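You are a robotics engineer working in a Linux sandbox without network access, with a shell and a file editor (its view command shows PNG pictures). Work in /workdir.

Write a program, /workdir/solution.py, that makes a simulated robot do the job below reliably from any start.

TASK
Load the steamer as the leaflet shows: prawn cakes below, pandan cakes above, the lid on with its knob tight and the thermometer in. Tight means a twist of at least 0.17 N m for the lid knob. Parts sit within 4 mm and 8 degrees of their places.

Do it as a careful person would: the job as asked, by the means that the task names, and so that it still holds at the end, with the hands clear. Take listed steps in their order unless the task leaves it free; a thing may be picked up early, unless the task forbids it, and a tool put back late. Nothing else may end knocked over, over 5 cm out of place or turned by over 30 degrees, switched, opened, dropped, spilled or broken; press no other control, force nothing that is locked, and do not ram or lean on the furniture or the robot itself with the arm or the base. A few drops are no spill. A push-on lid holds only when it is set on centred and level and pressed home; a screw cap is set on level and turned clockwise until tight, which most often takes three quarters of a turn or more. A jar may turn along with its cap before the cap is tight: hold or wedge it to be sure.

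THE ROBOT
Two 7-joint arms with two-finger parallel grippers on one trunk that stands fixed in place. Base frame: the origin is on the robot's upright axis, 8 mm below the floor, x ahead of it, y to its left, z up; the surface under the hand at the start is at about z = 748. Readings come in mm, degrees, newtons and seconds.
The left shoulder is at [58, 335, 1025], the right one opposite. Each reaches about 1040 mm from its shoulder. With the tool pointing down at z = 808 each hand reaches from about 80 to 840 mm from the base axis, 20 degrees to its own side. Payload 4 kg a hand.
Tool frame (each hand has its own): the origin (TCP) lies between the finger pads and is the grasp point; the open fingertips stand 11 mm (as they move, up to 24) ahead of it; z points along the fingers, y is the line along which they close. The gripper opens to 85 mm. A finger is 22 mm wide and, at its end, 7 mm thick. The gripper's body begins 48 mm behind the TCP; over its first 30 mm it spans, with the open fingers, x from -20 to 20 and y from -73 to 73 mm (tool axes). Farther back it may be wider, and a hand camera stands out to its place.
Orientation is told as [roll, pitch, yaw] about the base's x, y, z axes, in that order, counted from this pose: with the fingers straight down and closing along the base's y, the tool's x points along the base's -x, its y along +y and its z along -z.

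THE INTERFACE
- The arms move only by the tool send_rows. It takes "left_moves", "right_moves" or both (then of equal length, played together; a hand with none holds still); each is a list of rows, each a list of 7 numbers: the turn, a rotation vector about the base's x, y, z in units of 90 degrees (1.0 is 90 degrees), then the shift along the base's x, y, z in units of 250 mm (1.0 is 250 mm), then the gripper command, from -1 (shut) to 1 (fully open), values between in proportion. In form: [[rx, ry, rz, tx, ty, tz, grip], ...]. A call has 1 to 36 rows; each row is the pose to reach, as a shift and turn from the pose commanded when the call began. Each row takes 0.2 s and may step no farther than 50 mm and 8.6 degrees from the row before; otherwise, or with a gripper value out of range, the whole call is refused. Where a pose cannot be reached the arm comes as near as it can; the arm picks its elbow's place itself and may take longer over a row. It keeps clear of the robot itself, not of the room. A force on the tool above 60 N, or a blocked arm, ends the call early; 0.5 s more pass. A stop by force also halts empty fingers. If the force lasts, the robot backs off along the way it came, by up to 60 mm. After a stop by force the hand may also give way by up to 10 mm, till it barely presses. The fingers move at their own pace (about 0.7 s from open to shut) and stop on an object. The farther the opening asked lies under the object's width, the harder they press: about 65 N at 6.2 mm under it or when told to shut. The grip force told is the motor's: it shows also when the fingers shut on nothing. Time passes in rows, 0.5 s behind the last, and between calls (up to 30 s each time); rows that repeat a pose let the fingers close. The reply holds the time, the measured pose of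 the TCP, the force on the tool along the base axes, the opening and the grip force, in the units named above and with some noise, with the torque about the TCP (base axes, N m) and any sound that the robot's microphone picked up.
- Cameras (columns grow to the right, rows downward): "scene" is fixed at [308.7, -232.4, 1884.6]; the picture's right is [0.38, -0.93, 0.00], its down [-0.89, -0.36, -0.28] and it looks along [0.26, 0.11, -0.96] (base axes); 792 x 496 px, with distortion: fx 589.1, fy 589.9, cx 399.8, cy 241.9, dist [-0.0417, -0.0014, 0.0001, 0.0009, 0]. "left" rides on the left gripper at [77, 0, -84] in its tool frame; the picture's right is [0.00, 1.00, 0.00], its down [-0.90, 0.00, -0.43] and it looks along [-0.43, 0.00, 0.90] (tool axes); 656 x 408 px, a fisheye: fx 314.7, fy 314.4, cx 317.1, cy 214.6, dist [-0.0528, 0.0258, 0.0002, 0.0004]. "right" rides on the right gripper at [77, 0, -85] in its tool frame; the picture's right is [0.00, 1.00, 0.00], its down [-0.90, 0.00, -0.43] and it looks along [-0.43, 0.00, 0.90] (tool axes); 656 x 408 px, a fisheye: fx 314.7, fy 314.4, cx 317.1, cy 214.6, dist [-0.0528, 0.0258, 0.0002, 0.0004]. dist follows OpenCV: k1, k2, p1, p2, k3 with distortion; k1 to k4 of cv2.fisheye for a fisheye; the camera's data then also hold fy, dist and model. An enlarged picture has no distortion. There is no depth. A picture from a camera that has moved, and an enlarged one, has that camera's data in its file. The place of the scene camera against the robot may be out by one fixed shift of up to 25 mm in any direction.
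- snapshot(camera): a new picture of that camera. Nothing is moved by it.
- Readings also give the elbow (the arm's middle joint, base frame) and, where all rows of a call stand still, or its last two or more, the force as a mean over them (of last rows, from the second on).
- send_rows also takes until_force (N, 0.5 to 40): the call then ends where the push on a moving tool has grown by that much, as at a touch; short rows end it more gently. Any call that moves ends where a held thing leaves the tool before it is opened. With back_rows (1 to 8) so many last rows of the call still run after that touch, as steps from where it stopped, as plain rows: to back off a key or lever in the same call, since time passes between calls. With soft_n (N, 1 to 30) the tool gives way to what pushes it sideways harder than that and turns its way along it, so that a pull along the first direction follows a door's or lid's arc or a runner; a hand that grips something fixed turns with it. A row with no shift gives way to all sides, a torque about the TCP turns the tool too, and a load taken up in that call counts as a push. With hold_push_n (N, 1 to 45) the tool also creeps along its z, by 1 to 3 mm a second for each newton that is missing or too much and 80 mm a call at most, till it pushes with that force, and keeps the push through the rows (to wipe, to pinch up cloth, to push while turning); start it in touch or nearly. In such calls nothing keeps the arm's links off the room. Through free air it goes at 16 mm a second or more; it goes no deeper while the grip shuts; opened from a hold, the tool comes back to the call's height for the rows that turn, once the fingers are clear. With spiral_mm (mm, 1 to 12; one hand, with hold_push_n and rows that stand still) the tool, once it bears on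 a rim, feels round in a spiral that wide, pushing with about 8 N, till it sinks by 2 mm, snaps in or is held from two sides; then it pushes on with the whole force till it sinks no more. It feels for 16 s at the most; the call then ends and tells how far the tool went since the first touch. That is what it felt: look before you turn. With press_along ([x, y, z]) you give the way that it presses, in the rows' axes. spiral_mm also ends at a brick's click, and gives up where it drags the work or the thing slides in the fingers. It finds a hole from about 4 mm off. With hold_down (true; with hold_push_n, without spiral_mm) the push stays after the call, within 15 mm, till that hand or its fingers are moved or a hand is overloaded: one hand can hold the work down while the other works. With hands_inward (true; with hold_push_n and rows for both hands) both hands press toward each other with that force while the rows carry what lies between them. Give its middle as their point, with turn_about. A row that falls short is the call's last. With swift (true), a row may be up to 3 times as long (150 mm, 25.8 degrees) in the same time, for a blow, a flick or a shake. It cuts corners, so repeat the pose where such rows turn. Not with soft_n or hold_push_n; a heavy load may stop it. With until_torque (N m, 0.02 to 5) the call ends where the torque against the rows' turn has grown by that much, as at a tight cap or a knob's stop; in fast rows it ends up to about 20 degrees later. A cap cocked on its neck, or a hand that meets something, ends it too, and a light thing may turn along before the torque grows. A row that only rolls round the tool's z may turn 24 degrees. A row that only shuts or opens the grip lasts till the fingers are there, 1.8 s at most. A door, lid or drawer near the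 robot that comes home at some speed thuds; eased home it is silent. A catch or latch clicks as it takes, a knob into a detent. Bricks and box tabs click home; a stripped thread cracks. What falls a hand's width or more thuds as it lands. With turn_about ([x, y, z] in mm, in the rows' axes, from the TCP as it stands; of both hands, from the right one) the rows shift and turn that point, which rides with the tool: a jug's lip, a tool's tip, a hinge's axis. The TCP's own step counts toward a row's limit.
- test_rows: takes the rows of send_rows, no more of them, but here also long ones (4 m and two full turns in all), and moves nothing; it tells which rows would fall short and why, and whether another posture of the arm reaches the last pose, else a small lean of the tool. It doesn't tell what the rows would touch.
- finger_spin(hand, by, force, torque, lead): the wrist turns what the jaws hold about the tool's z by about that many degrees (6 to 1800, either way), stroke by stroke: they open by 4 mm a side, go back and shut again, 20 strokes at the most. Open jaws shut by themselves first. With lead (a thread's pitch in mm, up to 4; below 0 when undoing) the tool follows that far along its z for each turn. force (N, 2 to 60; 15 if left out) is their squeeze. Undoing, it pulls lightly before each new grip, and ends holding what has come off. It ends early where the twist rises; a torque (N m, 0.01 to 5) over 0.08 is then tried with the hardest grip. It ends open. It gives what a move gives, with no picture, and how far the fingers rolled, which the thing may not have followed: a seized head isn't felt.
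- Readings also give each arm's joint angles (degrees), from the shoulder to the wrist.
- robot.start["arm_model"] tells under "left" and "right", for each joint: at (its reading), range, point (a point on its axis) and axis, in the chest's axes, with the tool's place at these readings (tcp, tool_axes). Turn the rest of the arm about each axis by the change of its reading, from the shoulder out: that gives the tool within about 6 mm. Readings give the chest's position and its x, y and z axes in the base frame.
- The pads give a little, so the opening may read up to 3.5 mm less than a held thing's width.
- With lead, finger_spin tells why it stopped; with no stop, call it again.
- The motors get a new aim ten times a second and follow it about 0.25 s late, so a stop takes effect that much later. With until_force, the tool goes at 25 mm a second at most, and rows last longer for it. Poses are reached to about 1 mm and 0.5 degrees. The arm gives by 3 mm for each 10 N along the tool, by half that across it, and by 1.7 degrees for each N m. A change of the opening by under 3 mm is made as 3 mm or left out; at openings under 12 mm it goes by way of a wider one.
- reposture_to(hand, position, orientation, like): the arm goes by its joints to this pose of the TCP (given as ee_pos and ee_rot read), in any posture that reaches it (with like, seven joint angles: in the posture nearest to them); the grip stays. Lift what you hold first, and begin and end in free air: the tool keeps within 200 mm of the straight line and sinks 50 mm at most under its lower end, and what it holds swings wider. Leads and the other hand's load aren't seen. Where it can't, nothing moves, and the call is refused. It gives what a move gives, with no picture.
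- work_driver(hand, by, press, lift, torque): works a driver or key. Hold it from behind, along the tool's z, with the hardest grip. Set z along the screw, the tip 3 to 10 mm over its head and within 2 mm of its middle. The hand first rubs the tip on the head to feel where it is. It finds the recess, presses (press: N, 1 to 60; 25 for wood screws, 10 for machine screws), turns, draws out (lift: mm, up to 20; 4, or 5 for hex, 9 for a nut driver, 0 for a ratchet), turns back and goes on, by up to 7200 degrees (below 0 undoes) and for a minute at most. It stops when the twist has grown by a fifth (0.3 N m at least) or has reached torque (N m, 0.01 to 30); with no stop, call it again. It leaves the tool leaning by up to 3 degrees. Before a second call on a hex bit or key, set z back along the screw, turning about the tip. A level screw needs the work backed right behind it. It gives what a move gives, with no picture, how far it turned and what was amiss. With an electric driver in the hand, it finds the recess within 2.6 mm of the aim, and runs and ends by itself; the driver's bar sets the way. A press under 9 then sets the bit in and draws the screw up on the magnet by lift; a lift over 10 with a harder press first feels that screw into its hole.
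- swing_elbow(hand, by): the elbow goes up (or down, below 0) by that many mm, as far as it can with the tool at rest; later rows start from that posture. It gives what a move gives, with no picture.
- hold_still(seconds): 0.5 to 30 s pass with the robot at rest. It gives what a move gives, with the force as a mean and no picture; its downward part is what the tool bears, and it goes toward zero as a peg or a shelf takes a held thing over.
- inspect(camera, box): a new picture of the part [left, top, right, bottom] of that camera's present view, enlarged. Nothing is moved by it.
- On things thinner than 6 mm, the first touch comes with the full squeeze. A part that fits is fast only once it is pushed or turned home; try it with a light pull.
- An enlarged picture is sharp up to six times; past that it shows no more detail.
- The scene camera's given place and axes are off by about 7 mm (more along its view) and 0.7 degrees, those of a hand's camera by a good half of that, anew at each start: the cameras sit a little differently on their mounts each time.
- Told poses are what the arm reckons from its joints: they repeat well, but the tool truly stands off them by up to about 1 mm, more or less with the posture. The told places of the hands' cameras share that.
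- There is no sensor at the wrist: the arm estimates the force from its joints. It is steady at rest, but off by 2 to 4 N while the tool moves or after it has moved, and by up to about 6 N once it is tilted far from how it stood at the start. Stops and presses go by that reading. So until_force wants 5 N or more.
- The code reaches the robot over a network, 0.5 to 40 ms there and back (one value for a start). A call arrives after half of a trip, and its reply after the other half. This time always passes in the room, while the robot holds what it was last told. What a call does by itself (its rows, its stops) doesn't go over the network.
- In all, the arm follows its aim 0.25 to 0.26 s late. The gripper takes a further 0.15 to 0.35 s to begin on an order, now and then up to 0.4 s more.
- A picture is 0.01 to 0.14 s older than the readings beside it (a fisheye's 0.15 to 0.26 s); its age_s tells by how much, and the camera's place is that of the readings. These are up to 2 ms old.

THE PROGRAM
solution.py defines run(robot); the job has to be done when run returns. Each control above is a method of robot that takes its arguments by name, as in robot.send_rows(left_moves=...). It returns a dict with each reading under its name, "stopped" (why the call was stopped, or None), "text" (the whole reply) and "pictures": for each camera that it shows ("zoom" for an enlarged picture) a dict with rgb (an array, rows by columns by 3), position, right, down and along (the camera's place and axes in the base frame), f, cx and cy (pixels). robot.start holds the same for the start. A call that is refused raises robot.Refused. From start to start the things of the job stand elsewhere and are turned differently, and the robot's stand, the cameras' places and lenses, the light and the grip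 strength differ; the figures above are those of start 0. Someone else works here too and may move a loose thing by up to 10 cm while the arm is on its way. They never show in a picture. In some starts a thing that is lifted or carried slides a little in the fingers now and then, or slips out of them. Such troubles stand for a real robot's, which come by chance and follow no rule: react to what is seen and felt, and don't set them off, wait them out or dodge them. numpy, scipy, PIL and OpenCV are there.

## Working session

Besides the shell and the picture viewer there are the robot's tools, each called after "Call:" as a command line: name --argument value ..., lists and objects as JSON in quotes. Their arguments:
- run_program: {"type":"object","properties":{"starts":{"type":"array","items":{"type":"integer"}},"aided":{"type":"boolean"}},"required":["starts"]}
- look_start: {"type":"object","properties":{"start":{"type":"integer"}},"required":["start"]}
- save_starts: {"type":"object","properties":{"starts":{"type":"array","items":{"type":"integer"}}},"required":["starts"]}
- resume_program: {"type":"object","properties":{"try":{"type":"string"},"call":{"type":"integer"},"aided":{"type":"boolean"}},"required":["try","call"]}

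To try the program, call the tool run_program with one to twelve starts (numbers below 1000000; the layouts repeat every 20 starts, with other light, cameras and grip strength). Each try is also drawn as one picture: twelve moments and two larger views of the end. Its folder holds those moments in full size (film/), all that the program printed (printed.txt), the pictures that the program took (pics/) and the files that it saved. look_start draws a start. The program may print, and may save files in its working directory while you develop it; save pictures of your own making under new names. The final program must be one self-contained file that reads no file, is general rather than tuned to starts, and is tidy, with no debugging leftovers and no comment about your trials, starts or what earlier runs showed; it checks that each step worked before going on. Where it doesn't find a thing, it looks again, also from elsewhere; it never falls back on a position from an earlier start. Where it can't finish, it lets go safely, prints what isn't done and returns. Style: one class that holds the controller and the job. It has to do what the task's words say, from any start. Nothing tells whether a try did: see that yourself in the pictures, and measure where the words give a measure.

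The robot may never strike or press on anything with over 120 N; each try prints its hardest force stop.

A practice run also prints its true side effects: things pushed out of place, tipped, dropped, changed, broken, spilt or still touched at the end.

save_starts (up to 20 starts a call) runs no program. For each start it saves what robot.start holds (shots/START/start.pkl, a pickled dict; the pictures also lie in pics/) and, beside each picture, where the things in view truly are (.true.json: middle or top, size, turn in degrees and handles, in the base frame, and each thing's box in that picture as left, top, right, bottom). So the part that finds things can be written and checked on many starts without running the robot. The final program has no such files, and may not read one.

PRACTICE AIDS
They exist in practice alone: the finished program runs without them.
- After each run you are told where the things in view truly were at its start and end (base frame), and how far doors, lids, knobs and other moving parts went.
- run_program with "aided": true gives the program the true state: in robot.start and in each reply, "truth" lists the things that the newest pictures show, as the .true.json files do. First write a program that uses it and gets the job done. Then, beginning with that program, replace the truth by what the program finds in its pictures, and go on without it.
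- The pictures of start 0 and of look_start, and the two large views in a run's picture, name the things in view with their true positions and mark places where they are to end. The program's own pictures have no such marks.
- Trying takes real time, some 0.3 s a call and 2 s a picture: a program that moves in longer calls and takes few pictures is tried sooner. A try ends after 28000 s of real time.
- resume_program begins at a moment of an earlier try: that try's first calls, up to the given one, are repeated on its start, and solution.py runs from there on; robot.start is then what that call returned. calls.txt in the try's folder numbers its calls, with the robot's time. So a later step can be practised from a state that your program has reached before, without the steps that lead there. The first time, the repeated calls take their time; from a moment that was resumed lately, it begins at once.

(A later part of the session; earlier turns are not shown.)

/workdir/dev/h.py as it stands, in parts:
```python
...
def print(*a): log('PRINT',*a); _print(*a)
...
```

```bash
cd /workdir/dev && sed -n 401,900p p3.py; cat h.py; cat mk.sh
```

```text
        """Looks at a tier from several sides, which tells how the camera sits on the hand."""
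        tier, views = self.examine(hand, name, TIER), []
        middle = tier.at + Z * 12
        for heading, lean, distance in ((0, 25, 330), (75, 35, 230), (75, 5, 210), (-75, 0, 210)):
            self.look_down(hand, middle, distance, [SIDE[hand] * heading], [lean])
            pic = self.picture(hand, middle, 95)
            views.append((pic, fit(pic, TIER, [(tier.at + Z * z, tier.axes) for z in range(-10, 11, 2)], 20, FREE, tries=3)))
        self.tier_views[hand] = views
        return min(seen.score for _, seen in views) > 0.4 and mount_errors([views])[2] < 0.7

    def survey(self):
        errors, self.table, _ = mount_errors(list(self.tier_views.values()))
        self.mount = dict(zip(self.tier_views, errors))
        self.parts = {name: part._replace(at=flat(part.at) + Z * self.table) for name, part in self.parts.items()}
        pot = self.examine("right", "pot", POT)
        pics = [pic for hand in ("right", "left") for pic in self.sweep(hand, 1)]
        self.parts.update({f"leaflet {k}": leaflet for k, leaflet in enumerate(leaflets_in(pics, pot.at))})
        for note, pic in product((self.note_cakes, self.note_clutter), pics):
            note(pic)
        return True

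    def stack(self, hand, name, shape):
        """Sets a tier or the lid on the steamer, centred over the pot and turned like it."""
        if name not in self.parts or not self.on_steamer(self.parts[name].at):
            base = self.examine(hand, self.top, self.parts[self.top].shape if self.top in self.parts else POT)
            self.yaw += wrap(bearing(base.axes[:, 0]) - self.yaw, base.shape.period)
        base, part = self.parts[self.top], self.examine(hand, name, shape)
        place = base.at + self.to_centre(base, 0.9) + Z * (base.shape.height - NESTING)
        by = wrap(self.yaw - bearing(part.axes[:, 0]), shape.period)
        if norm(part.at - place) > 2.8 or angle(part.axes[:, 2], Z) > 1.5 or abs(by) > 3.5:
            return self.carry(hand, name, place, by)
        self.top = name
        return True

    def loose_cakes(self, flavour):
        return [name for name in self.parts if name.startswith(flavour)]

    def fill(self, flavour):
        """Sets one more cake in the top tier."""
        tier = self.parts[self.top]
        loaded = [part.at for name, part in self.parts.items() if name.startswith("loaded")]
        holes = [hole for hole in (HOLES + Z * CUP_SEAT) @ tier.axes.T if all(norm(tier.at + hole - at) > 20 for at in loaded)]
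        if not holes:
            return True
        for hand in SIDE:
            pics = self.sweep(hand, 3)
            while len(self.loose_cakes(flavour)) < len(holes) and (pic := next(pics, None)):
                self.note_cakes(pic)
        if not self.loose_cakes(flavour):
            raise RuntimeError(f"no more {flavour} cakes are to be seen")
        hand, name, hole, pick, put = self.plan_cake(self.loose_cakes(flavour), holes)
        try:
            self.load_cake(hand, name, hole, pick, put)
        except RuntimeError:
            self.let_go(hand)
            self.find_cake(hand, name)
            raise

    def plan_cake(self, names, holes):
        """Shares the holes out so that every cake can be brought to its own, and picks the easiest one."""
        middle, styles = self.parts[self.top].at, list(product(SIDE, (0, 12, 22, -15)))
        picks = {(name, hand, lean): self.easiest(hand, [grip_pose(CUP, self.parts[name].at, a, lean) for a in range(0, 360, 12)],
                                                  CUP.grip.wide, excess(SIDE[hand] * (middle - self.parts[name].at)[1], 100, 10))
                 for name in names for hand, lean in styles}
        puts = [{(hand, lean): self.easiest(hand, [grip_pose(CUP, middle + hole + Z * 54, bearing(hole) + a, lean) for a in (0, 180)],
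                                            CUP.grip.loose, (lean / 8) ** 2) for hand, lean in styles} for hole in holes]
        costs = np.array([[[picks[(name, *style)][1] + put[style][1] for style in styles] for put in puts] for name in names])
        plans = []
        for cake, hole in zip(*linear_sum_assignment(costs.min(2))):
            name, (hand, lean) = names[cake], styles[costs[cake, hole].argmin()]
            pick, cost = picks[name, hand, lean]
            urgency = 1000 * self.on_steamer(self.parts[name].at) + 20 * self.on_steamer(self.aim[hand][:3]) - cost
            plans.append((urgency, hand, name, holes[hole], pick, puts[hole][hand, lean][0]))
        return max(plans, key=lambda plan: plan[0])[1:]

    def load_cake(self, hand, name, hole, pick, put):
        self.grasp(hand, name, *pick)
        self.travel(hand, *put)
        self.regard(hand)
        place, axes = self.steady_top(self.picture(hand)).at + hole, self.in_hand(hand).axes
        self.seat(hand, place, turn(swing(axes[:, 2], Z)) @ axes, 10)
        self.release(hand)
        pic = self.picture(hand, place + Z * 20, 70)
        place = self.steady_top(pic).at + hole
        cup = cup_near(pic, place, 9)
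        if cup.score < 0.4 or norm(flat(cup.at - place)) > 4 or angle(cup.axes[:, 2], Z) > 5:
            raise RuntimeError(f"the {name} does not sit in its hole")
        self.parts[f"loaded {name}"] = self.parts.pop(name)._replace(at=place)

    def find_cake(self, hand, name):
        """Looks for a cake that has gone astray."""
        last = self.parts.pop(name).at
        tier = self.examine(hand, self.top, TIER)
        pic = self.picture(hand, tier.at + Z * 30, 110)
        for middle in circles(pic, 23.3, tier.at[2] + CUP_SEAT + 28, 0.4)[:8]:
            cup = refine([pic], CUP, middle - Z * 26, UPRIGHT, SHIFT_TILT)
            if cup.score > 0.5 and flavour_of(pic, cup) and all(norm(cup.at - part.at) > 25 for part in self.parts.values() if part.shape is CUP):
                self.parts[name] = cup
                return
        self.note_cakes(next(self.sweep(hand, 1, [last])))

    def set_knob(self):
        lid = self.examine("right", "lid", LID)
        seat = lid.at + Z * KNOB_SEAT
        knob = fit(self.picture("right", seat + Z * 20, 50), KNOB, [(seat, UPRIGHT)], 8, SLIDE)
        if knob.score > 0.55 and norm(knob.at - seat) < 4:
            return True
        self.examine("right", "knob", KNOB)
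        self.note_clutter(self.picture("right"))
        self.carry("right", "knob", seat, 0)

    def tighten(self):
        """The left hand screws the knob down, while the right one keeps the lid from turning by its grommet.

        Once the thread has taken, the lid hangs just clear of the tier, so that it does not drag that along.
        """
        lid = self.examine("right", "lid", KNOBBED_LID)
        seat, ahead = lid.at + Z * KNOB_SEAT, bearing(lid.at - SHOULDER["left"])
        short = norm(overreach("left", *grip_pose(KNOB, seat, 0)))
        lean, half = (short / 3.2, 50) if short > 11 else (0, 100)
        self.park("right")
        self.travel("left", *grip_pose(KNOB, seat + Z * 20, ahead - half, lean), KNOB.grip.loose)
        seat += np.mean([self.knob_offset(seat, heading, lean) for heading in (ahead - half, ahead + half)], 0)
        at, axes = fork_pose(lid.at, bearing(lid.axes[:, 0]))
        self.travel("right", at + Z * 22, axes, 24)
        if self.move("right", at, shift=4, until_force=8) or self.round_knob(seat, ahead + half, lean, until_force=10):
            raise RuntimeError("the fingers met something on the lid")
        self.set_opening("right", 18)
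        for lift in [-3] + [3] * (1200 // half):
            self.set_opening("left", KNOB.grip.firm)
            if not self.grips("left"):
                raise RuntimeError("the fingers did not close on the knob")
            tight = self.stroke(seat + Z * lift, ahead - half, lean)
            self.round_knob(seat, self.aim["left"][6], lean)
            self.set_opening("left", 44)
            if tight:
                break
            self.round_knob(seat, ahead + half, lean)
        self.set_opening("right", 30)
        for hand in SIDE:
            self.move(hand, by=Z * 20, shift=10)
        return tight

    def sunk(self):
        return Z * THREAD_PITCH * min(self.screwed / 360, THREAD_TURNS)

    def round_knob(self, seat, heading, lean, **limits):
        """Takes the left hand round the knob's axis to that heading."""
        start = self.aim["left"][6]
        headings = np.linspace(start, heading, 2 + int(abs(heading - start) / 23))
        stops = [coordinates(*grip_pose(KNOB, seat - self.sunk(), a, lean), a) for a in headings]
        stopped = self.play("left", stops, twist=8.4 if lean else 23.5, **limits)
        self.screwed += (start - self.aim["left"][6]) * (self.opening["left"] == KNOB.grip.firm)
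        return stopped

    def knob_offset(self, seat, heading, lean):
        self.round_knob(seat + Z * 20, heading, lean)
        knob = fit(self.picture("left", seat + Z * 20, 40), KNOB, [(seat - self.sunk(), UPRIGHT)], 6, SLIDE)
        if knob.score < 0.4:
            raise RuntimeError("the knob is not where it was")
        return flat(knob.at - seat)

    def stroke(self, seat, end, lean):
        """Turns the gripped knob: briskly while the thread runs free, then by feel. Returns whether it is tight.

        The twist shows in how far the grommet pushes the right hand aside, about 1 mm for 0.1 N m.
        The left arm gives way as well, and is aimed against that so that the lid stays centred.
        """
        self.round_knob(seat, self.aim["left"][6], lean)
        brisk, bias = min(360 * THREAD_TURNS - 40 - self.screwed, self.aim["left"][6] - end), 0
        if brisk > 1:
            self.round_knob(seat, self.aim["left"][6] - brisk, lean, until_torque=0.7)
        while (heading := self.aim["left"][6]) > end + 1:
            give = (self.pose("right")[0] - self.aim["right"][:3]) @ toward(self.yaw - 90)
            if give > 2.7:
                self.round_knob(seat, heading + give, lean)
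                return True
            bias += 0.7 * flat(grip_pose(KNOB, seat, heading, lean)[0] - self.pose("left")[0])
            self.round_knob(seat + np.clip(bias, -4, 4), heading - min(4, 3.9 - give), lean)
        return False

    def straighten_lid(self):
        """Eases the lid back by its knob if it has followed the tightening; lifted, it puts no twist on the thread."""
        lid = self.examine("right", "lid", KNOBBED_LID)
        by, shift = wrap(self.yaw - bearing(lid.axes[:, 0])), self.to_centre(lid, 3.5)
        if abs(by) < 4 and norm(shift) < 1.6 + self.attempt:
            return True
        knob = lid.at + Z * KNOB_SEAT - self.sunk()
        poses = [grip_pose(KNOB, knob + Z * 24, a, lean) for a in range(-60, 91, 15) for lean in (0, 12)]
        self.travel("right", *self.easiest("right", poses, KNOB.grip.loose)[0], KNOB.grip.loose)
        self.move("right", by=Z * -24, until_force=10)
        self.close_on("right", "knob", Found(KNOB, knob, UPRIGHT, 1))
        self.move("right", by=Z * 3, shift=1.5)
        self.move("right", *self.holding("right", knob + shift + Z * 3, turn(Z * by)), shift=1, twist=2)
        self.move("right", by=Z * -3, shift=1.5)
        self.release("right")

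    def gauge_place(self):
        return self.parts["lid"].at + self.parts["lid"].axes @ GROMMET + Z * 6

    def gauge_grip(self, gauge, slant):
        """The easiest grip across the dial of a lying thermometer, its stem at that slant to the fingers, and its cost."""
        poses, body = [], hand_points(GAUGE.grip.loose)
        for roll in range(0, 360, 6):
            axes = gauge.axes @ turn(Z * roll) @ turn(Y * -slant)
            at, up = gauge.at - 14 * axes[:, 2], Z - axes[2, 1] * axes[:, 1]
            if angle(axes[:, 2], -Z) < 51 and abs(axes[2, 1]) < 0.45:
                lowest = (at + body[body[:, 3] == 0, :3] @ axes.T)[:, 2].min()
                poses.append((at + up / up[2] * max(0, self.table + 3 - lowest), axes))
        penalties = [(angle(axes[:, 2], -Z) / 12) ** 2 + (axes[2, 1] / 0.07) ** 2 for _, axes in poses]
        return self.easiest("right", poses, GAUGE.grip.wide, penalties) if poses else (None, np.inf)

    def insertion(self, offset, turned):
        """The tool pose that holds the thermometer just over the grommet, and its cost."""
        above, headings = self.gauge_place() + Z * (GAUGE.height + 8), range(0, 360, 12)
        return self.easiest("right", [(above - tool(a) @ turned.T @ offset, tool(a) @ turned.T) for a in headings],
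                            GAUGE.grip.loose, [excess(abs(wrap(a - self.yaw, 180)), 40, 3) for a in headings])

    def resting(self, slant):
        """How to stand the thermometer on its edge where another part has left room: the tool's axes, the dial's place, the cost."""
        plans = []
        for spot, heading, droop in product(self.vacated, range(0, 360, 20), (0, 8)):
            gauge = Found(GAUGE, spot + Z * GAUGE.radius, turn(Z * heading) @ turn(Y * (90 - droop)), 1)
            put, cost = self.gauge_grip(gauge, slant)
            plans.append((put and put[1], gauge.at, cost + droop + (self.gauge_grip(gauge, -75)[1] if put else 0)))
        return min(plans, key=lambda plan: plan[2])

    def gauge_in(self):
        place = self.gauge_place()
        self.look_down("right", place, 170, leans=(-5, 50))
        seen = fit(self.picture("right", place, 40), GAUGE, [(place + Z * z, tool(0)) for z in range(0, 21, 2)], 3, SHIFT, tries=3)
        return seen.score > 0.4 and norm(seen.at - place) < 5

    def insert_gauge(self):
        """Takes the thermometer and puts it in; if it lies the wrong way for that, first stands it on its edge."""
        if "thermometer" in self.parts and self.on_steamer(self.parts["thermometer"].at) and self.gauge_in():
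            return True
        if self.attempt:
            self.examine("right", "lid", KNOBBED_LID)
        gauge, plans = self.examine("right", "thermometer", GAUGE), []
        self.note_clutter(self.picture("right"))
        for slant in range(-145, 146, 10):
            pick, cost = self.gauge_grip(gauge, slant)
            if pick and -90 < slant < -60:
                plans.append((cost + self.insertion(14 * Z, turn(Y * slant))[1] + ((slant + 75) / 8) ** 2, pick, slant, None))
            elif pick:
                *rest, more = self.resting(slant)
                plans.append((cost + more + 40, pick, slant, rest))
        _, pick, slant, rest = min(plans, key=lambda plan: plan[0])
        self.parts["thermometer"] = gauge._replace(axes=pick[1] @ turn(Y * slant))
        self.grasp("right", "thermometer", *pick)
        if rest:
            return self.set_down("right", rest[1], rest[0] @ self.held["right"][2])
        self.travel("right", *self.insertion(*self.held["right"][1:])[0])
        self.regard("right")
        axes = self.in_hand("right").axes
        self.seat("right", self.gauge_place(), turn(swing(axes[:, 2], -Z)) @ axes, 30)
        self.release("right")

    def let_go(self, hand):
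        """Frees the hand: what it carries is put back, anything else is let go of where it is."""
        for _ in range(3):
            try:
                if hand in self.held:
                    return self.put_back(hand)
                self.set_opening(hand, min(self.read(hand, "opening") + 8, 85))
                return self.move(hand, by=Z * 30, shift=15)
            except (RuntimeError, self.robot.Refused) as setback:
                print(f"Setback: {setback}")

    def persist(self, step, tries):
        for self.attempt in range(tries):
            try:
                if step():
                    return True
            except (RuntimeError, self.robot.Refused) as setback:
                print(f"Setback: {setback}")
                for hand in sorted(SIDE, key=lambda h: h in self.held):
                    self.let_go(hand)
        return False

    def job(self):
        return [("measuring the left camera", partial(self.view_tier, "left", "lower tier"), 4),
                ("measuring the right camera", partial(self.view_tier, "right", "upper tier"), 4),
                ("surveying the table", self.survey, 3),
                ("the lower tier", partial(self.stack, "left", "lower tier", TIER), 7),
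                ("the prawn cakes", partial(self.fill, "prawn"), 14),
                ("the upper tier", partial(self.stack, "right", "upper tier", TIER), 7),
                ("the pandan cakes", partial(self.fill, "pandan"), 14),
                ("the lid", partial(self.stack, "right", "lid", LID), 7),
                ("the knob", self.set_knob, 6),
                ("tightening the knob", self.tighten, 3),
                ("straightening the lid", self.straighten_lid, 4),
                ("the thermometer", self.insert_gauge, 9)]

    def run(self):
        job = self.job()
        while job and self.persist(*job[0][1:]):
            job.pop(0)
        for hand in SIDE:
            self.park(hand)
        print("Not done: " + ", ".join(label for label, _, _ in job) if job else "The steamer is loaded.")


def run(robot):
    SteamerLoader(robot).run()


# ======== development harness
import sys, time, pickle, traceback
np.set_printoptions(precision=1,suppress=True,linewidth=220)
T0=time.time(); LOG=open('log.txt','w',1); _print=print; S={'n':0,'truth':None,'me':None,'calls':0}
def log(*a): _print('%4.0f %5.0f #%d'%(time.time()-T0,S['me'].readings['time_s'] if S['me'] else 0,S['calls']),*a,file=LOG)
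def print(*a): log('PRINT',*a); _print(*a)
NAMES={id(POT):'steamer pot',id(TIER):'steamer tier',id(CUP):'cake',id(LID):'steamer lid',id(KNOBBED_LID):'steamer lid',id(KNOB):'lid knob',id(GAUGE):'thermometer',id(LEAFLET):'leaflet'}
def versus(f):
    n=NAMES.get(id(f.shape),'?'); c=f.at+f.axes[:,2]*(15 if f.shape is GAUGE else f.shape.height/2)
    L=[t for t in S['truth'] or [] if t['name'].endswith(n)]
    s='%s %s yaw %.1f tilt %.1f score %.2f'%(n,f.at,bearing(f.axes[:,0]),angle(f.axes[:,2],-Z if f.shape is GAUGE else Z),f.score)
    if L:
        t=min(L,key=lambda t:norm(c-t['centre'])); s+=' ERR %s yaw %.1f ttilt %d'%(c-t['centre'],wrap(bearing(f.axes[:,0])-t['yaw'],f.shape.period) if f.shape.period>12 else 0,t['tilt'])
    return s
def wrapf(name):
    g=globals()[name]
    def w(*a,**k):
        r=g(*a,**k); c=sys._getframe(1).f_code.co_name
        if c not in('locate','<listcomp>'): log('   ',name,c,versus(r))
        return r
    globals()[name]=w
wrapf('fit'); wrapf('locate')
class Counted:
    def __init__(s,r): s.r=r; s.start=r.start; s.Refused=r.Refused
    def __getattr__(s,k):
        def f(**kw): S['calls']+=1; return getattr(s.r,k)(**kw)
        return f
class Dev(SteamerLoader):
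    def play(s,h,stops,*a,**k):
        f=sys._getframe(1); c=f.f_code.co_name+'<'+f.f_back.f_code.co_name
        try: return super().play(h,stops,*a,**k)
        finally:
            r=s.readings; ex=[l[:160] for l in r['text'].split('\n') if not l.startswith(('stops so','left_','right_','chest','time_s','left joints','right joints','stopped'))]
            e=coordinates(*s.pose(h),stops[-1][6])-stops[-1]
            log(h[0],c,s.pose(h)[0],'h%.0f l%.0f'%(s.aim[h][6],norm(s.aim[h][3:6])),'e',e[:3],'%.1f'%norm(e[3:]),'F',s.read(h,'contact_force'),'M%.2f'%s.read(h,'moment')[2],'o',r[h+'_opening'],r[h+'_gripper_force'],'j',np.round(r[h+'_joint angles']).astype(int),(r['stopped'] or '')[:110],ex or '',*(['GIVE',(s.pose('right')[0]-s.aim['right'][:3])[:2],s.read('right','contact_force')[0],'S%.0f'%s.screwed] if 'round_knob' in c else []))
    def picture(s,h,*a):
        p=super().picture(h,*a); S['n']+=1; c=sys._getframe(1).f_code.co_name
        q={k:v for k,v in p.items() if k!='rgb'}; q['png']=cv2.imencode('.png',p['rgb'])[1]; q['truth']=S['truth']; q['table']=s.table; q['held']=s.in_hand(h)[1:3] if h in s.held else None; q['top']=s.parts[s.top][1:3] if s.top in s.parts else None
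        pickle.dump(q,open('p%03d.pkl'%S['n'],'wb')); log('PIC',S['n'],h,c); return p
    def state(s):
        d={k:v for k,v in s.__dict__.items() if k not in('robot','readings','tier_views')}
        d['parts']={n:(NAMES[id(p.shape)],*p[1:]) for n,p in s.parts.items()}; d['lens']={h:{k:v for k,v in s.robot.start['pictures'][h].items() if k!='rgb'} for h in SIDE}; return d
    def persist(s,step,tries):
        S['step']=S.get('step',-1)+1; pickle.dump((S['calls'],S['step'],s.state()),open('state%d.pkl'%S['step'],'wb'))
        log('STEP',S['step'],getattr(step,'func',step).__name__); r=super().persist(step,tries)
        if S['step']==2:
            log('table',s.table,s.mount,'clutter',len(s.clutter))
            for n,p in s.parts.items(): log('   ',n,p.at,'%.2f'%p.score)
        return r
    def job(s): return super().job()[S.get('step',-1)+1:LAST]
    def let_go(s,h):
        if sys.exc_info()[1]: log('TRACE',[f.name for f in traceback.extract_tb(sys.exc_info()[2])],sys.exc_info()[1])
        return super().let_go(h)
LAST=99; RESUME=None
def run(robot):
    r=Counted(robot)
    for k in('snapshot','inspect'):
        def f(k=k,**kw):
            S['calls']+=1; x=getattr(robot,k)(**kw); S['truth']=x.get('truth'); return x
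        setattr(r,k,f)
    me=S['me']=Dev(r)
    if RESUME:
        import base64; S['calls'],step,d=pickle.loads(base64.b64decode(RESUME)); S['step']=step-1; sh={NAMES[id(x)]:x for x in(POT,TIER,CUP,KNOBBED_LID,LID,KNOB,GAUGE,LEAFLET)}
        r.start=dict(r.start,pictures={h:dict(v,rgb=np.zeros((408,656,3),np.uint8)) for h,v in d.pop('lens').items()})
        d['parts']={n:Found(sh[p[0]],*p[1:]) for n,p in d['parts'].items()}; me.__dict__.update(d)
    try: me.run()
    except Exception: log(traceback.format_exc()); raise
    log('END cpu',time.process_time())
#!/bin/bash
# usage: mk.sh [LAST] [statefile]   or   mk.sh final
cd /workdir
cat dev/p1.py dev/p2.py dev/p3.py > dev/sol.py
if [ "$1" = final ]; then cp dev/sol.py solution.py; else
cat dev/sol.py dev/h.py > solution.py
echo "LAST=${1:-99}" >> solution.py
if [ -n "$2" ]; then echo "RESUME='$(base64 -w0 $2)'" >> solution.py; python3 -c "import pickle;print('call',pickle.load(open('$2','rb'))[0])"; fi
fi
python3 -m py_compile solution.py && wc -l dev/sol.py
```

```bash
cd /workdir/dev && cat sub.py; cat res.py; cat st.sh lg.sh; cat x2.py; ls ../runs | tail -20; df -h /workdir | tail -1; du -sh ../runs
```

```text
def sub(f,a,b,n=1):
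    f='/workdir/dev/'+f+'.py'; s=open(f).read(); assert s.count(a)==n,(f,a,s.count(a)); open(f,'w').write(s.replace(a,b))
def between(f,a,z,b):
    """replace from start of a up to (not including) z"""
    f='/workdir/dev/'+f+'.py'; s=open(f).read(); assert s.count(a)==1,(f,a,s.count(a)); i=s.index(a); j=s.index(z,i+len(a)); open(f,'w').write(s[:i]+b+s[j:])
"""end state per run, from the pictures' truth (aided) """
import sys,glob,re
for run in sys.argv[1:]:
    for d in sorted(glob.glob(f'/workdir/runs/{run}*')):
        step=0; out=[]
        for l in open(d+'/log.txt'):
            if ' STEP ' in l: step=int(l.split('STEP')[1].split()[0])
            if ' PRINT ' in l: out.append('%d%s %s'%(step,l.split()[2],l.split('PRINT')[1].strip().replace('Setback: ','')[:60]))
        print(d.split('/')[-1],l.split()[:3],*out,sep='; ')
#!/bin/bash
# st.sh run step [pattern] [width]
awk "/STEP $2 /{f=1} /STEP $(($2+1)) /{f=0} f" runs/$1/log.txt | grep -E "${3:-.}" | sed -E 's/^ *[0-9]+ +[0-9]+ //; s/ +/ /g; s/\[ /[/g; s/ \]/]/g; s/steamer //; s/thermometer/th/; s/stopped in row ([0-9]+) \((left|right) hand\): the force on the tool changed.*/TOUCH/; s/\. / /g; s/\.\]/]/g' | cut -c1-${4:-170}
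#!/bin/bash
# lg.sh run pattern [width]
grep -E "$2" runs/$1/log.txt | sed -E 's/^ *[0-9]+ +[0-9]+ //; s/ +/ /g; s/\[ /[/g; s/ \]/]/g; s/steamer //; s/stopped in row ([0-9]+) \((left|right) hand\): the force on the tool changed.*/TOUCH/' | cut -c1-${3:-170}

Dev.fill=lambda s,f: True
_play=Dev.play
def play(s,h,stops,*a,**k):
    try: return _play(s,h,stops,*a,**k)
    finally:
        if S.get('step') in (9,10) and h=='left' and s.opening[h]==30:
            s.robot.snapshot(camera='right'); T=S['truth']
            T={(t['name'],round(t['centre'][2]/9)):t for t in T}.values()
            log('TRUTH',' | '.join('%d %d %d %d'%(*t['centre'],t['yaw']) for t in sorted(T,key=lambda t:t['centre'][2]) if t['name'] in('steamer pot','steamer tier','steamer lid','lid knob')),'S%.0f'%s.screwed,h[0],s.opening[h],sys._getframe(2).f_code.co_name)
Dev.play=play
024_start14
024_start5
024_start9
025_start0
025_start1
025_start11
025_start14
025_start3
025_start4
025_start7
025_start9
026_start10
026_start15
026_start16
026_start18
026_start19
026_start2
026_start6
026_start8
tmp
/dev/vda        252G  7.4G   74G  10% /
5.6G	../runs
```

```bash
cd /workdir && dev/st.sh 026_start18 9 . 260 | head -50
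```

```text
#289 STEP 9 tighten
#290 r travel<look_down [440.6 -86.8 1067.2] h-61 l25 e [0.4 0.1 0.3] 0.2 F [-2.8 -2.7 0.3] M0.19 o 85.3 0.0 j [64 24 24 78 15 85 -104] 
#291 PIC 96 right look_closely
#291 locate look_closely lid [456.9 -115 889.9] yaw -97.1 tilt 0.4 score 0.83 ERR [0.8 0.1 0.9] yaw 0.9 ttilt 0
#292 r travel<park [520.4 -524.7 985.6] h0 l0 e [0.4 0.5 -0] 0.4 F [-3.2 -2.6 2.8] M0.06 o 85.3 0.1 j [-10 29 22 81 -11 72 32] 
#293 l travel<tighten [456.3 -115.6 985] h-148 l0 e [-0.6 -0.6 -0] 0.5 F [0.8 1.4 -0.9] M0.16 o 48.4 0.1 j [34 48 -37 53 26 87 86] 
#294 l round_knob<knob_offset [456.3 -115.5 985.3] h-148 l0 e [-0.6 -0.5 0.3] 0.4 F [0.8 1.4 -0.8] M0.14 o 48.4 0.4 j [34 48 -37 53 26 87 86] GIVE [0.3 0.7] -3.7 S0
#295 PIC 97 left knob_offset
#295 fit knob_offset lid knob [456.1 -115.5 934.1] yaw 0.0 tilt 0.0 score 0.79 ERR [0.1 -0.5 1.1] yaw 0.0 ttilt 0
#297 l round_knob<knob_offset [456.7 -115.8 985] h52 l0 e [-0.2 -0.8 -0] 0.5 F [0.1 1.3 -0.8] M0.03 o 48.4 0.0 j [73 53 68 57 -48 94 -73] GIVE [0.3 0.8] -3.6 S0
#298 PIC 98 left knob_offset
#298 fit knob_offset lid knob [458 -114.4 934.1] yaw 0.0 tilt 0.0 score 0.92 ERR [2 0.6 1.1] yaw 0.0 ttilt 0
#299 r travel<tighten [448.7 -182.8 960.9] h-97 l55 e [0.2 0.4 -0] 0.3 F [-1.5 -1.7 -0.9] M-0.15 o 24.1 0.0 j [-2 28 19 119 -66 74 -33] 
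#300 r move<tighten [448.7 -182.4 939.2] h-97 l55 e [0.2 0.8 0.3] 0.3 F [-1.7 0.2 1.5] M-0.19 o 24.1 0.1 j [-3 31 18 120 -68 73 -29] 
#301 l round_knob<tighten [456.8 -115.1 964.8] h52 l0 e [-0.3 -0.2 -0.2] 0.6 F [1.2 2 -0.5] M0.14 o 48.4 0.0 j [74 54 69 60 -50 92 -71] GIVE [0.4 0.8] -1.7 S0
#302 r move<set_opening [448.9 -182.4 939.4] h-97 l55 e [0.4 0.8 0.5] 0.3 F [-1.5 0.2 1.5] M-0.22 o 18.0 0.3 j [-3 31 18 120 -68 73 -29] 
#303 l move<set_opening [457 -115.1 965.2] h52 l0 e [-0.1 -0.2 0.2] 0.6 F [1.2 1.7 -0.6] M0.15 o 33.9 30.4 j [74 54 69 60 -50 92 -71] 
#304 l round_knob<stroke [457 -115.1 965.2] h52 l0 e [-0.1 -0.2 3.2] 0.6 F [0.5 2.2 4] M0.15 o 33.9 30.7 j [74 54 69 60 -50 92 -71] GIVE [0.3 0.8] -1.5 S0
#305 l round_knob<stroke [458.3 -114.8 966.8] h48 l0 e [1.2 0.1 4.8] 163.6 F [2.1 0.6 1.8] M-0.02 o 33.9 25.7 j [73 54 66 59 -48 92 -70] stopped in row 3 (left hand): the force on the tool passed its limit at 60 N (the readings are from after the GIVE [0.3 0.8
#306 l round_knob<stroke [457.8 -114.2 966.1] h44 l0 e [1.6 0.8 4.1] 0.2 F [3.9 1.3 7.4] M0.20 o 33.9 26.2 j [73 53 66 59 -47 92 -66] GIVE [0.2 0.8] -2.6 S4
#307 l round_knob<stroke [457.9 -114.2 966.1] h40 l0 e [2.2 1.4 4.1] 0.4 F [3.8 2.4 8.7] M0.21 o 33.9 25.9 j [72 53 64 58 -46 92 -62] GIVE [0.3 0.8] -2.4 S8
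#308 l round_knob<stroke [457.6 -114.1 966] h36 l0 e [2.4 2 4] 0.4 F [5.7 0.6 8.8] M0.28 o 33.9 26.5 j [72 53 64 58 -45 92 -59] GIVE [0.1 0.8] -3.2 S12
#309 l round_knob<stroke [457.6 -114.2 966] h32 l0 e [2.8 2.5 4] 0.7 F [5 3.4 10.6] M0.32 o 33.9 26.4 j [72 53 63 58 -45 91 -56] GIVE [0.1 0.8] -3.3 S16
#310 l round_knob<stroke [457.5 -114 966] h28 l0 e [3 3.2 4] 0.7 F [4.7 5.5 10] M0.20 o 33.9 26.4 j [72 52 62 58 -44 91 -52] GIVE [-0 0.8] -3.6 S19
#311 l round_knob<stroke [457.4 -114 965.9] h24 l0 e [3.2 3.8 3.9] 0.9 F [6.1 5.1 7.5] M0.16 o 33.9 26.3 j [72 52 61 58 -43 91 -49] GIVE [-0.2 0.7] -3.8 S23
#312 l round_knob<stroke [457.3 -114.2 965.9] h21 l0 e [3.3 4.3 3.9] 1.2 F [4 7.6 9.6] M0.13 o 33.9 26.3 j [72 52 62 58 -44 91 -45] GIVE [-0.4 0.6] -4.6 S27
#313 l round_knob<stroke [457.3 -114.2 966] h17 l0 e [3.5 4.7 4.1] 1.1 F [5.6 5.7 9] M0.12 o 33.9 26.4 j [72 52 61 58 -43 91 -42] GIVE [-0.4 0.5] -4.7 S31
#314 l round_knob<stroke [457 -114.3 965.9] h14 l0 e [3.3 4.6 4] 1.2 F [6.5 3.9 7.2] M0.24 o 33.9 26.8 j [72 52 60 58 -42 91 -39] GIVE [-0.5 0.3] -4.9 S34
#315 l round_knob<stroke [457 -114.3 965.9] h10 l0 e [3.3 4.6 4] 1.3 F [4.9 4.3 7.4] M0.19 o 33.9 26.5 j [71 52 60 57 -42 91 -36] GIVE [-0.5 0.2] -4.7 S38
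#316 l round_knob<stroke [457 -114.4 965.9] h7 l0 e [3.2 4.5 4] 1.3 F [5 5.4 6.6] M0.20 o 33.9 26.7 j [71 52 59 57 -41 90 -32] GIVE [-0.5 0.2] -4.7 S41
#317 l round_knob<stroke [457 -114.4 965.9] h4 l0 e [3.2 4.5 4] 1.5 F [5.3 6.3 8.3] M0.26 o 33.9 26.8 j [71 52 58 57 -40 90 -30] GIVE [-0.4 0.2] -4.8 S45
#318 l round_knob<stroke [457 -114.4 965.9] h0 l0 e [3.1 4.5 4] 1.6 F [5.3 6.6 8] M0.28 o 33.9 26.1 j [71 51 57 57 -40 90 -26] GIVE [-0.3 0.1] -4.8 S48
#319 l round_knob<stroke [457 -114.4 965.8] h-3 l0 e [3 4.5 3.9] 1.5 F [5.5 7 8.6] M0.15 o 33.9 27.2 j [71 51 56 57 -39 90 -23] GIVE [-0.3 0.1] -4.7 S51
#320 l round_knob<stroke [456.9 -114.3 965.8] h-7 l0 e [2.9 4.6 3.9] 1.4 F [4.9 5.2 8.4] M0.31 o 33.9 27.0 j [71 51 56 58 -38 89 -20] GIVE [-0.3 -0] -4.8 S55
#321 l round_knob<stroke [456.9 -114.3 965.7] h-11 l0 e [2.7 4.6 3.8] 1.3 F [4 5.9 7] M0.01 o 33.9 27.3 j [70 50 55 58 -38 88 -16] GIVE [-0.3 -0.1] -4.8 S59
#322 l round_knob<stroke [457 -114.3 965.7] h-14 l0 e [2.7 4.6 3.8] 1.3 F [4.5 5.4 8.1] M0.09 o 33.9 26.7 j [71 50 56 58 -38 89 -13] GIVE [-0.3 -0.1] -4.9 S62
#323 l round_knob<stroke [457 -114.3 965.7] h-18 l0 e [2.6 4.6 3.9] 1.4 F [3.4 6.7 7.8] M0.11 o 33.9 27.4 j [70 50 55 58 -38 89 -9] GIVE [-0.3 -0.2] -5.0 S66
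#324 l round_knob<stroke [457 -114.2 965.7] h-21 l0 e [2.6 4.7 3.9] 1.3 F [2.5 7 7.8] M0.14 o 33.9 27.5 j [70 50 54 58 -37 88 -6] GIVE [-0.3 -0.2] -4.8 S69
#325 l round_knob<stroke [457 -114.2 965.7] h-25 l0 e [2.5 4.7 3.9] 1.3 F [0 7.4 8.1] M0.31 o 34.5 27.6 j [70 50 53 58 -36 88 -3] GIVE [-0.3 -0.3] -4.8 S73
#326 l round_knob<stroke [457.1 -114.2 965.7] h-29 l0 e [2.5 4.7 3.9] 1.2 F [-0.1 8.1 7.9] M0.26 o 34.5 27.7 j [70 50 52 58 -36 88 1] GIVE [-0.3 -0.3] -4.8 S77
#327 l round_knob<stroke [457.1 -114.2 965.7] h-32 l0 e [2.6 4.7 3.9] 1.2 F [2.5 7.8 8.6] M0.18 o 34.5 27.7 j [69 49 51 58 -35 87 4] GIVE [-0.6 -0.4] -4.8 S80
#328 l round_knob<stroke [457.1 -114.2 965.7] h-36 l0 e [2.6 4.7 3.9] 1.1 F [1.4 7.7 8.4] M0.06 o 34.5 27.1 j [69 49 50 58 -35 87 7] GIVE [-0.5 -0.4] -4.8 S84
#329 l round_knob<stroke [457.1 -114.2 965.6] h-39 l0 e [2.6 4.7 3.8] 1.1 F [1.6 8.7 8.1] M0.29 o 34.5 27.3 j [69 49 50 58 -34 86 10] GIVE [-0.5 -0.5] -4.9 S87
#330 l round_knob<stroke [456.9 -114.4 965.5] h-43 l0 e [2.4 4.5 3.7] 1.3 F [1.4 8.2 9.8] M0.19 o 34.5 27.8 j [69 49 49 58 -33 86 13] GIVE [-0.6 -0.6] -4.9 S91
#331 l round_knob<stroke [457 -114.4 965.5] h-46 l0 e [2.3 4.5 3.7] 1.1 F [-0.6 9.8 9.4] M0.03 o 34.5 27.8 j [68 48 48 58 -33 86 16] GIVE [-0.5 -0.7] -4.8 S94
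#332 l round_knob<stroke [457.2 -114.4 965.5] h-49 l0 e [2.5 4.5 3.7] 1.2 F [-0.4 9.1 8.1] M0.08 o 34.5 27.4 j [68 48 48 58 -33 86 20] GIVE [-0.5 -0.7] -4.7 S97
#333 l round_knob<stroke [457.1 -114.4 965.4] h-53 l0 e [2.5 4.5 3.7] 1.1 F [1 9.9 9.1] M0.07 o 34.5 28.1 j [68 48 48 58 -32 86 23] GIVE [-0.5 -0.8] -4.8 S101
#334 l round_knob<stroke [457.2 -114.5 965.4] h-56 l0 e [2.6 4.4 3.7] 1.1 F [0.5 8.7 7.7] M0.22 o 34.5 28.5 j [68 48 47 58 -32 86 26] GIVE [-0.5 -0.8] -4.9 S104
#335 l round_knob<stroke [457.1 -114.5 965.5] h-60 l0 e [2.5 4.4 3.8] 1.2 F [1.8 7.2 7.2] M0.22 o 34.5 28.2 j [68 48 46 58 -31 85 29] GIVE [-0.5 -0.9] -5.0 S108
#336 l round_knob<stroke [457.1 -114.5 965.5] h-63 l0 e [2.6 4.4 3.8] 1.0 F [1.6 8.6 6.7] M0.06 o 34.5 28.0 j [68 47 45 58 -30 85 33] GIVE [-0.5 -0.9] -5.1 S111
```

```bash
cd /workdir && ls runs/026_start18 | grep -v '^p[0-9]' ; cat runs/026_start18/printed.txt | tail -8; sed -n 303,307p runs/026_start18/calls.txt | cut -c1-400; grep -l "passed its limit" runs/*/log.txt; for r in runs/02[456]*; do echo $r $(awk '/STEP 9 /{f=1} f' $r/log.txt | grep 'round_knob<stroke' | sed -n 1,2p | sed -E 's/.* e (\[[^]]*\]) ([0-9.]+) F (\[[^]]*\]) (M[-0-9.]+).*/\1 \2 \3 \4/'); done
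```

```text
calls.txt
film
film.png
log.txt
pics
printed.txt
solution.py
state0.pkl
state1.pkl
state10.pkl
state11.pkl
state2.pkl
state3.pkl
state4.pkl
state5.pkl
state6.pkl
state7.pkl
state8.pkl
state9.pkl
The steamer is loaded.
303 519.0 s send_rows
304 519.9 s send_rows
305 520.9 s send_rows
306 521.8 s send_rows
307 522.8 s send_rows
runs/020_start0/log.txt
runs/020_start3/log.txt
runs/020_start4/log.txt
runs/023_start0/log.txt
runs/023_start13/log.txt
runs/024_start0/log.txt
runs/024_start14/log.txt
runs/024_start9/log.txt
runs/026_start18/log.txt
runs/024_start0
runs/024_start12
runs/024_start13
runs/024_start14
runs/024_start5
runs/024_start9
runs/025_start0
runs/025_start1
runs/025_start11
runs/025_start14
runs/025_start3
runs/025_start4
runs/025_start7
runs/025_start9
runs/026_start10
runs/026_start15 [-0.1 0.7 3.6] 0.4 [ 0.1 -1.8 3.4] M-0.15 [ 0.2 -0.1 3.3] 0.3 [-2. -0.4 3.3] M0.06
runs/026_start16 [0.4 0.3 2.4] 0.3 [-0.3 0. 3.1] M-0.02 [1.1 0. 1.5] 0.9 [2. 1.1 3. ] M0.02
runs/026_start18 [-0.1 -0.2 3.2] 0.6 [0.5 2.2 4. ] M0.15 [1.2 0.1 4.8] 163.6 [2.1 0.6 1.8] M-0.02
runs/026_start19 [-0.9 -0.8 3.2] 0.4 [-0.7 0.1 4.4] M0.06 [0.1 0.1 3. ] 0.1 [0. 1. 4.8] M0.22
runs/026_start2 [-0.2 0.8 3.9] 0.4 [-1.8 -0.7 3.1] M0.01 [-1.1 -0.5 2.6] 0.3 [-1.7 -0.5 4.6] M-0.03
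runs/026_start6 [0.5 0.9 2.9] 0.5 [-1. 0.6 6.5] M0.19 [ 0.3 -0. 2.3] 0.7 [-0.9 0.4 3.8] M0.13
runs/026_start8 [0.5 0.6 3.7] 0.0 [ 0.1 -0.7 6.6] M0.14 [-0.3 0.3 2.8] 0.2 [-0.5 -0.7 4.5] M0.28
```

```bash
cd /workdir && grep -H "passed its limit" runs/*/log.txt | sed -E 's/ +/ /g' | cut -c1-230; for r in runs/025*; do echo $r $(awk '/STEP 9 /{f=1} f' $r/log.txt | grep -E 'round_knob<(stroke|tighten)' | sed -n 2,3p | sed -E 's/.* e (\[[^]]*\]) ([0-9.]+) F (\[[^]]*\]) (M[-0-9.]+).*/\1 \2 \3 \4/'); done;  grep -h "passed its limit" runs/026_start18/log.txt
```

```text
runs/020_start0/log.txt: 621 671 #448 l move<hold_lid [639. 55.4 940. ] h90 l50 e [-1.1 0. 15.5] 0.4 F [1. 0.8 0.7] M-0.30 o 14.3 0.1 j [ -1 49 -10 74 -49 64 -69] stopped in row 9 (left hand): the force on the tool passed its limi
runs/020_start0/log.txt:1597 839 #512 r move<twist_holds [640.4 -20.6 963.1] h103 l0 e [ 0.5 -0.7 -1. ] 0.4 F [ 1.1 -0.5 0.9] M-0.07 o 34.8 64.8 j [29 54 4 35 -3 91 76] stopped in row 2 (left hand): the force on the tool passed it
runs/020_start0/log.txt:1597 839 #512 PRINT Setback: stopped in row 2 (left hand): the force on the tool passed its limit at 60 N (the readings are from after the stop); the commanded pose is now the measured one
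runs/020_start0/log.txt:1597 839 #512 TRACE ['persist', 'tighten', 'twist_holds', 'move', 'play', 'play'] stopped in row 2 (left hand): the force on the tool passed its limit at 60 N (the readings are from after the stop); the com
runs/020_start0/log.txt:1602 840 #513 TRACE ['persist', 'tighten', 'twist_holds', 'move', 'play', 'play'] stopped in row 2 (left hand): the force on the tool passed its limit at 60 N (the readings are from after the stop); the com
runs/020_start3/log.txt:1243 702 #376 r move<twist_holds [469.5 -3. 954.5] h111 l1 e [ 0.2 -0.2 1.3] 0.5 F [ 1. -2.3 1.9] M0.01 o 34.6 40.4 j [ 23 36 -27 78 17 70 59] stopped in row 2 (left hand): the force on the tool passed its 
runs/020_start3/log.txt:1243 702 #376 PRINT Setback: stopped in row 2 (left hand): the force on the tool passed its limit at 60 N (the readings are from after the stop); the commanded pose is now the measured one
runs/020_start3/log.txt:1243 702 #376 TRACE ['persist', 'tighten', 'twist_holds', 'move', 'play', 'play'] stopped in row 2 (left hand): the force on the tool passed its limit at 60 N (the readings are from after the stop); the com
runs/020_start3/log.txt:1246 703 #377 TRACE ['persist', 'tighten', 'twist_holds', 'move', 'play', 'play'] stopped in row 2 (left hand): the force on the tool passed its limit at 60 N (the readings are from after the stop); the com
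runs/020_start3/log.txt:1683 826 #446 r move<tighten [469.6 -4.4 955.3] h-40 l0 e [0.7 0.7 5.4] 1.5 F [ 1.3 -1.2 1.5] M0.15 o 35.3 25.8 j [ 44 33 9 78 -6 70 -74] stopped in row 11 (right hand): the force on the tool passed its lim
runs/020_start4/log.txt:2052 866 #480 r move<tighten [562.8 -29.7 956.3] h-47 l0 e [-2.1 -0.4 0.8] 158.2 F [-1.6 -0.8 -0.8] M0.03 o 48.0 0.0 j [ 37 42 14 62 -10 77 -72] stopped in row 2 (left hand): the force on the tool passed it
runs/020_start4/log.txt:2052 866 #480 PRINT Setback: stopped in row 2 (left hand): the force on the tool passed its limit at 60 N (the readings are from after the stop); the commanded pose is now the measured one
runs/020_start4/log.txt:2052 866 #480 TRACE ['persist', 'tighten', 'move', 'play', 'play'] stopped in row 2 (left hand): the force on the tool passed its limit at 60 N (the readings are from after the stop); the commanded pose is 
runs/020_start4/log.txt:2053 867 #481 TRACE ['persist', 'tighten', 'move', 'play', 'play'] stopped in row 2 (left hand): the force on the tool passed its limit at 60 N (the readings are from after the stop); the commanded pose is 
runs/023_start0/log.txt: 518 375 #195 l round_knob<stroke [633.1 -18.1 968.2] h-29 l25 e [-4.7 -3. 0.6] 57.5 F [1.5 0. 0.1] M-0.19 o 34.3 63.1 j [33 36 2 76 1 44 -4] stopped in row 12 (left hand): the force on the tool passed its 
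runs/023_start0/log.txt: 919 508 #268 l round_knob<turn_by [633.9 -18.4 966.7] h-28 l26 e [ 0.4 -0.7 0.5] 0.8 F [-1.1 -0.1 -3.1] M-0.04 o 34.3 64.4 j [32 36 0 77 3 42 -6] stopped in row 1 (left hand): the force on the tool passed 
runs/023_start0/log.txt: 919 508 #268 PRINT Setback: stopped in row 1 (left hand): the force on the tool passed its limit at 60 N (the readings are from after the stop); the commanded pose is now the measured one
runs/023_start0/log.txt: 919 508 #268 TRACE ['persist', 'tighten', 'stroke', 'turn_by', 'round_knob', 'play', 'play'] stopped in row 1 (left hand): the force on the tool passed its limit at 60 N (the readings are from after the st
runs/023_start0/log.txt: 921 510 #270 TRACE ['persist', 'tighten', 'stroke', 'turn_by', 'round_knob', 'play', 'play'] stopped in row 1 (left hand): the force on the tool passed its limit at 60 N (the readings are from after the st
runs/023_start13/log.txt: 660 481 #270 r travel<set_down [ 614.4 -192.1 1022.3] h96 l142 e [ 0.3 -2.1 241.9] 2.0 F [ 0.5 -1.1 -0.3] M0.63 o 32.9 31.8 j [ 74 111 72 94 -114 -67 126] stopped in row 21 (right hand): the force on the 
runs/023_start13/log.txt: 660 481 #270 PRINT Setback: stopped in row 21 (right hand): the force on the tool passed its limit at 133 N (the readings are from after the stop); the commanded pose is now the measured one
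runs/024_start0/log.txt: 635 463 #294 l play<round_knob [636.5 -15.5 970.5] h-51 l25 e [-3.1 -0.9 3.2] 33.0 F [-1.6 3.6 3.8] M-0.11 o 34.8 64.5 j [ 19 38 -13 72 -3 47 25] stopped in row 17 (left hand): the force on the tool passed
runs/024_start14/log.txt: 586 463 #339 r play<travel [ 616.3 -1048.1 912.9] h-52 l46 e [16.4 28.4 61.3] 4.5 F [-2.4 2.2 2.8] M0.13 o 85.8 0.6 j [-41 68 45 39 -63 41 27] stopped in row 17 (right hand): the force on the tool passed 
runs/024_start14/log.txt: 586 463 #339 PRINT Setback: stopped in row 17 (right hand): the force on the tool passed its limit at 60 N (the readings are from after the stop); the commanded pose is now the measured one
runs/024_start14/log.txt: 586 463 #339 TRACE ['persist', 'insert_gauge', 'examine', 'look_closely', 'look_down', 'travel', 'play', 'play', 'play'] stopped in row 17 (right hand): the force on the tool passed its limit at 60 N (the
runs/024_start14/log.txt: 587 465 #341 TRACE ['persist', 'insert_gauge', 'examine', 'look_closely', 'look_down', 'travel', 'play', 'play', 'play'] stopped in row 17 (right hand): the force on the tool passed its limit at 60 N (the
runs/024_start9/log.txt: 446 358 #222 l play<round_knob [599. -66.4 960.9] h-3 l25 e [-4.7 -5.5 2.2] 90.2 F [ 0.2 1. -1.3] M-0.16 o 34.6 64.9 j [ 53 40 18 71 5 50 -41] stopped in row 6 (left hand): the force on the tool passed its
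runs/026_start18/log.txt: 532 521 #305 l round_knob<stroke [ 458.3 -114.8 966.8] h48 l0 e [1.2 0.1 4.8] 163.6 F [2.1 0.6 1.8] M-0.02 o 33.9 25.7 j [ 73 54 66 59 -48 92 -70] stopped in row 3 (left hand): the force on the tool passe
runs/025_start0
runs/025_start1
runs/025_start11
runs/025_start14
runs/025_start3
runs/025_start4
runs/025_start7
runs/025_start9
 532   521 #305 l round_knob<stroke [ 458.3 -114.8  966.8] h48 l0 e [1.2 0.1 4.8] 163.6 F [2.1 0.6 1.8] M-0.02 o 33.9 25.7 j [ 73  54  66  59 -48  92 -70] stopped in row 3 (left hand): the force on the tool passed its limit at 60 N (the readings are from after the   GIVE [0.3 0.8] -2.2 S0
```

```bash
cd /workdir && cat > solution.py <<'EOF'
import numpy as np
def run(robot):
    g=30/42.5-1
    r=robot.send_rows(left_moves=[[0,0,-22.2*k/90,0,0,0,g] for k in range(1,10)],until_torque=0.7)
    print(r['text'][:900])
    p=robot.snapshot(camera='right')
    for t in p.get('truth',[]):
        if t['name'] in('lid knob','steamer lid'): print({k:t[k] for k in('name','centre','yaw','tilt')})
    p=robot.inspect(camera='left',box=[230,130,410,400])
EOF
```

```text
(no output)
```

Call:
resume_program --try "026_start18" --call 304 --aided true

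```text
start 18: the program ran to its end; ended at 523 s after 3 calls; force stops 0; side effects: steam knob is still touched; picture: runs/027_start18/film.png
truly, at the start (base frame, mm): steamer pot middle [456.0, -116.0, 783.0], turned -96.0 degrees; steamer tier middle [541.0, 96.0, 768.0], turned -94.0 degrees; prawn rice cake middle [351.0, 253.0, 758.0], turned 25.0 degrees; prawn rice cake middle [366.0, 79.0, 758.0], turned 178.0 degrees; prawn rice cake middle [460.0, 279.0, 758.0], turned -149.0 degrees; prawn rice cake middle [281.0, -94.0, 758.0], turned -83.0 degrees; prawn rice cake middle [362.0, 339.0, 758.0], turned 115.0 degrees; steamer tier middle [532.0, -363.0, 768.0], turned -91.0 degrees; pandan rice cake middle [698.0, 199.0, 758.0], turned -100.0 degrees; pandan rice cake middle [384.0, 164.0, 758.0], turned -35.0 degrees; pandan rice cake middle [288.0, 143.0, 758.0], turned 34.0 degrees; pandan rice cake middle [275.0, -174.0, 758.0], turned 77.0 degrees; pandan rice cake middle [294.0, -271.0, 758.0], turned -59.0 degrees; steamer lid middle [354.0, -462.0, 771.0], turned -91.0 degrees; thermometer middle [486.0, -644.0, 756.0], turned -61.0 degrees; lid knob middle [647.0, -515.0, 757.0], turned -149.0 degrees
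truly, at the end (base frame, mm): steamer pot middle [459.0, -112.0, 783.0], turned -95.0 degrees; steamer tier middle [460.0, -112.0, 836.0], turned -95.0 degrees; prawn rice cake middle [440.0, -161.0, 833.0], turned -66.0 degrees; prawn rice cake middle [500.0, -146.0, 836.0], turned 177.0 degrees; prawn rice cake middle [448.0, -60.0, 836.0], turned 155.0 degrees; prawn rice cake middle [506.0, -86.0, 833.0], turned 162.0 degrees; prawn rice cake middle [408.0, -107.0, 836.0], turned 171.0 degrees; steamer tier middle [458.0, -114.0, 874.0], turned -23.0 degrees; pandan rice cake middle [406.0, -108.0, 871.0], turned -92.0 degrees; pandan rice cake middle [438.0, -162.0, 871.0], turned -124.0 degrees; pandan rice cake middle [447.0, -61.0, 871.0], turned -9.0 degrees; pandan rice cake middle [499.0, -149.0, 871.0], turned 108.0 degrees; pandan rice cake middle [505.0, -86.0, 871.0], turned -11.0 degrees; steamer lid middle [457.0, -115.0, 915.0], turned -97.0 degrees; lid knob middle [457.0, -115.0, 945.0], turned 49.0 degrees; steamer leaflet middle [811.0, -104.0, 878.0], turned -92.0 degrees
time_s: 523.1
left_ee_pos: [456.9, -114.8, 962.5]
left_ee_rot: [0.6, 0.1, 31.4]
left_contact_force: [0.6, 1.8, 2.4]
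left_moment: [-0.12, 0.24, 0.08]
left_opening: 33.9
left_gripper_force: 30.1
left_joint angles: [26.2, 56.1, -63.4, 55.4, 47.7, 91.2, 75.0]
left_elbow: [373.9, 185.0, 1264.0]
right_ee_pos: [448.8, -182.4, 939.2]
right_ee_rot: [-0.7, -55.0, 83.5]
right_contact_force: [-1.6, -0.1, 0.1]
right_moment: [0.17, 0.1, -0.2]
right_opening: 18.0
right_gripper_force: 0.3
right_joint angles: [-3.0, 30.9, 18.4, 119.9, -67.7, 73.1, -28.9]
right_elbow: [276.9, -346.9, 1384.8]
left joints allow a turn about the tool's z of: [110.0, -280.0]
chest position: [0.2, -0.1, 1024.8]
chest axes: [[1.0, 0.0, 0.0], [0.0, 1.0, 0.0], [0.0, 0.0, 1.0]]
{'name': 'steamer lid', 'centre': [457.0, -115.0, 915.0], 'yaw': -97.0, 'tilt': 0}
{'name': 'lid knob', 'centre': [457.0, -115.0, 945.0], 'yaw': 49.0, 'tilt': 0}
```

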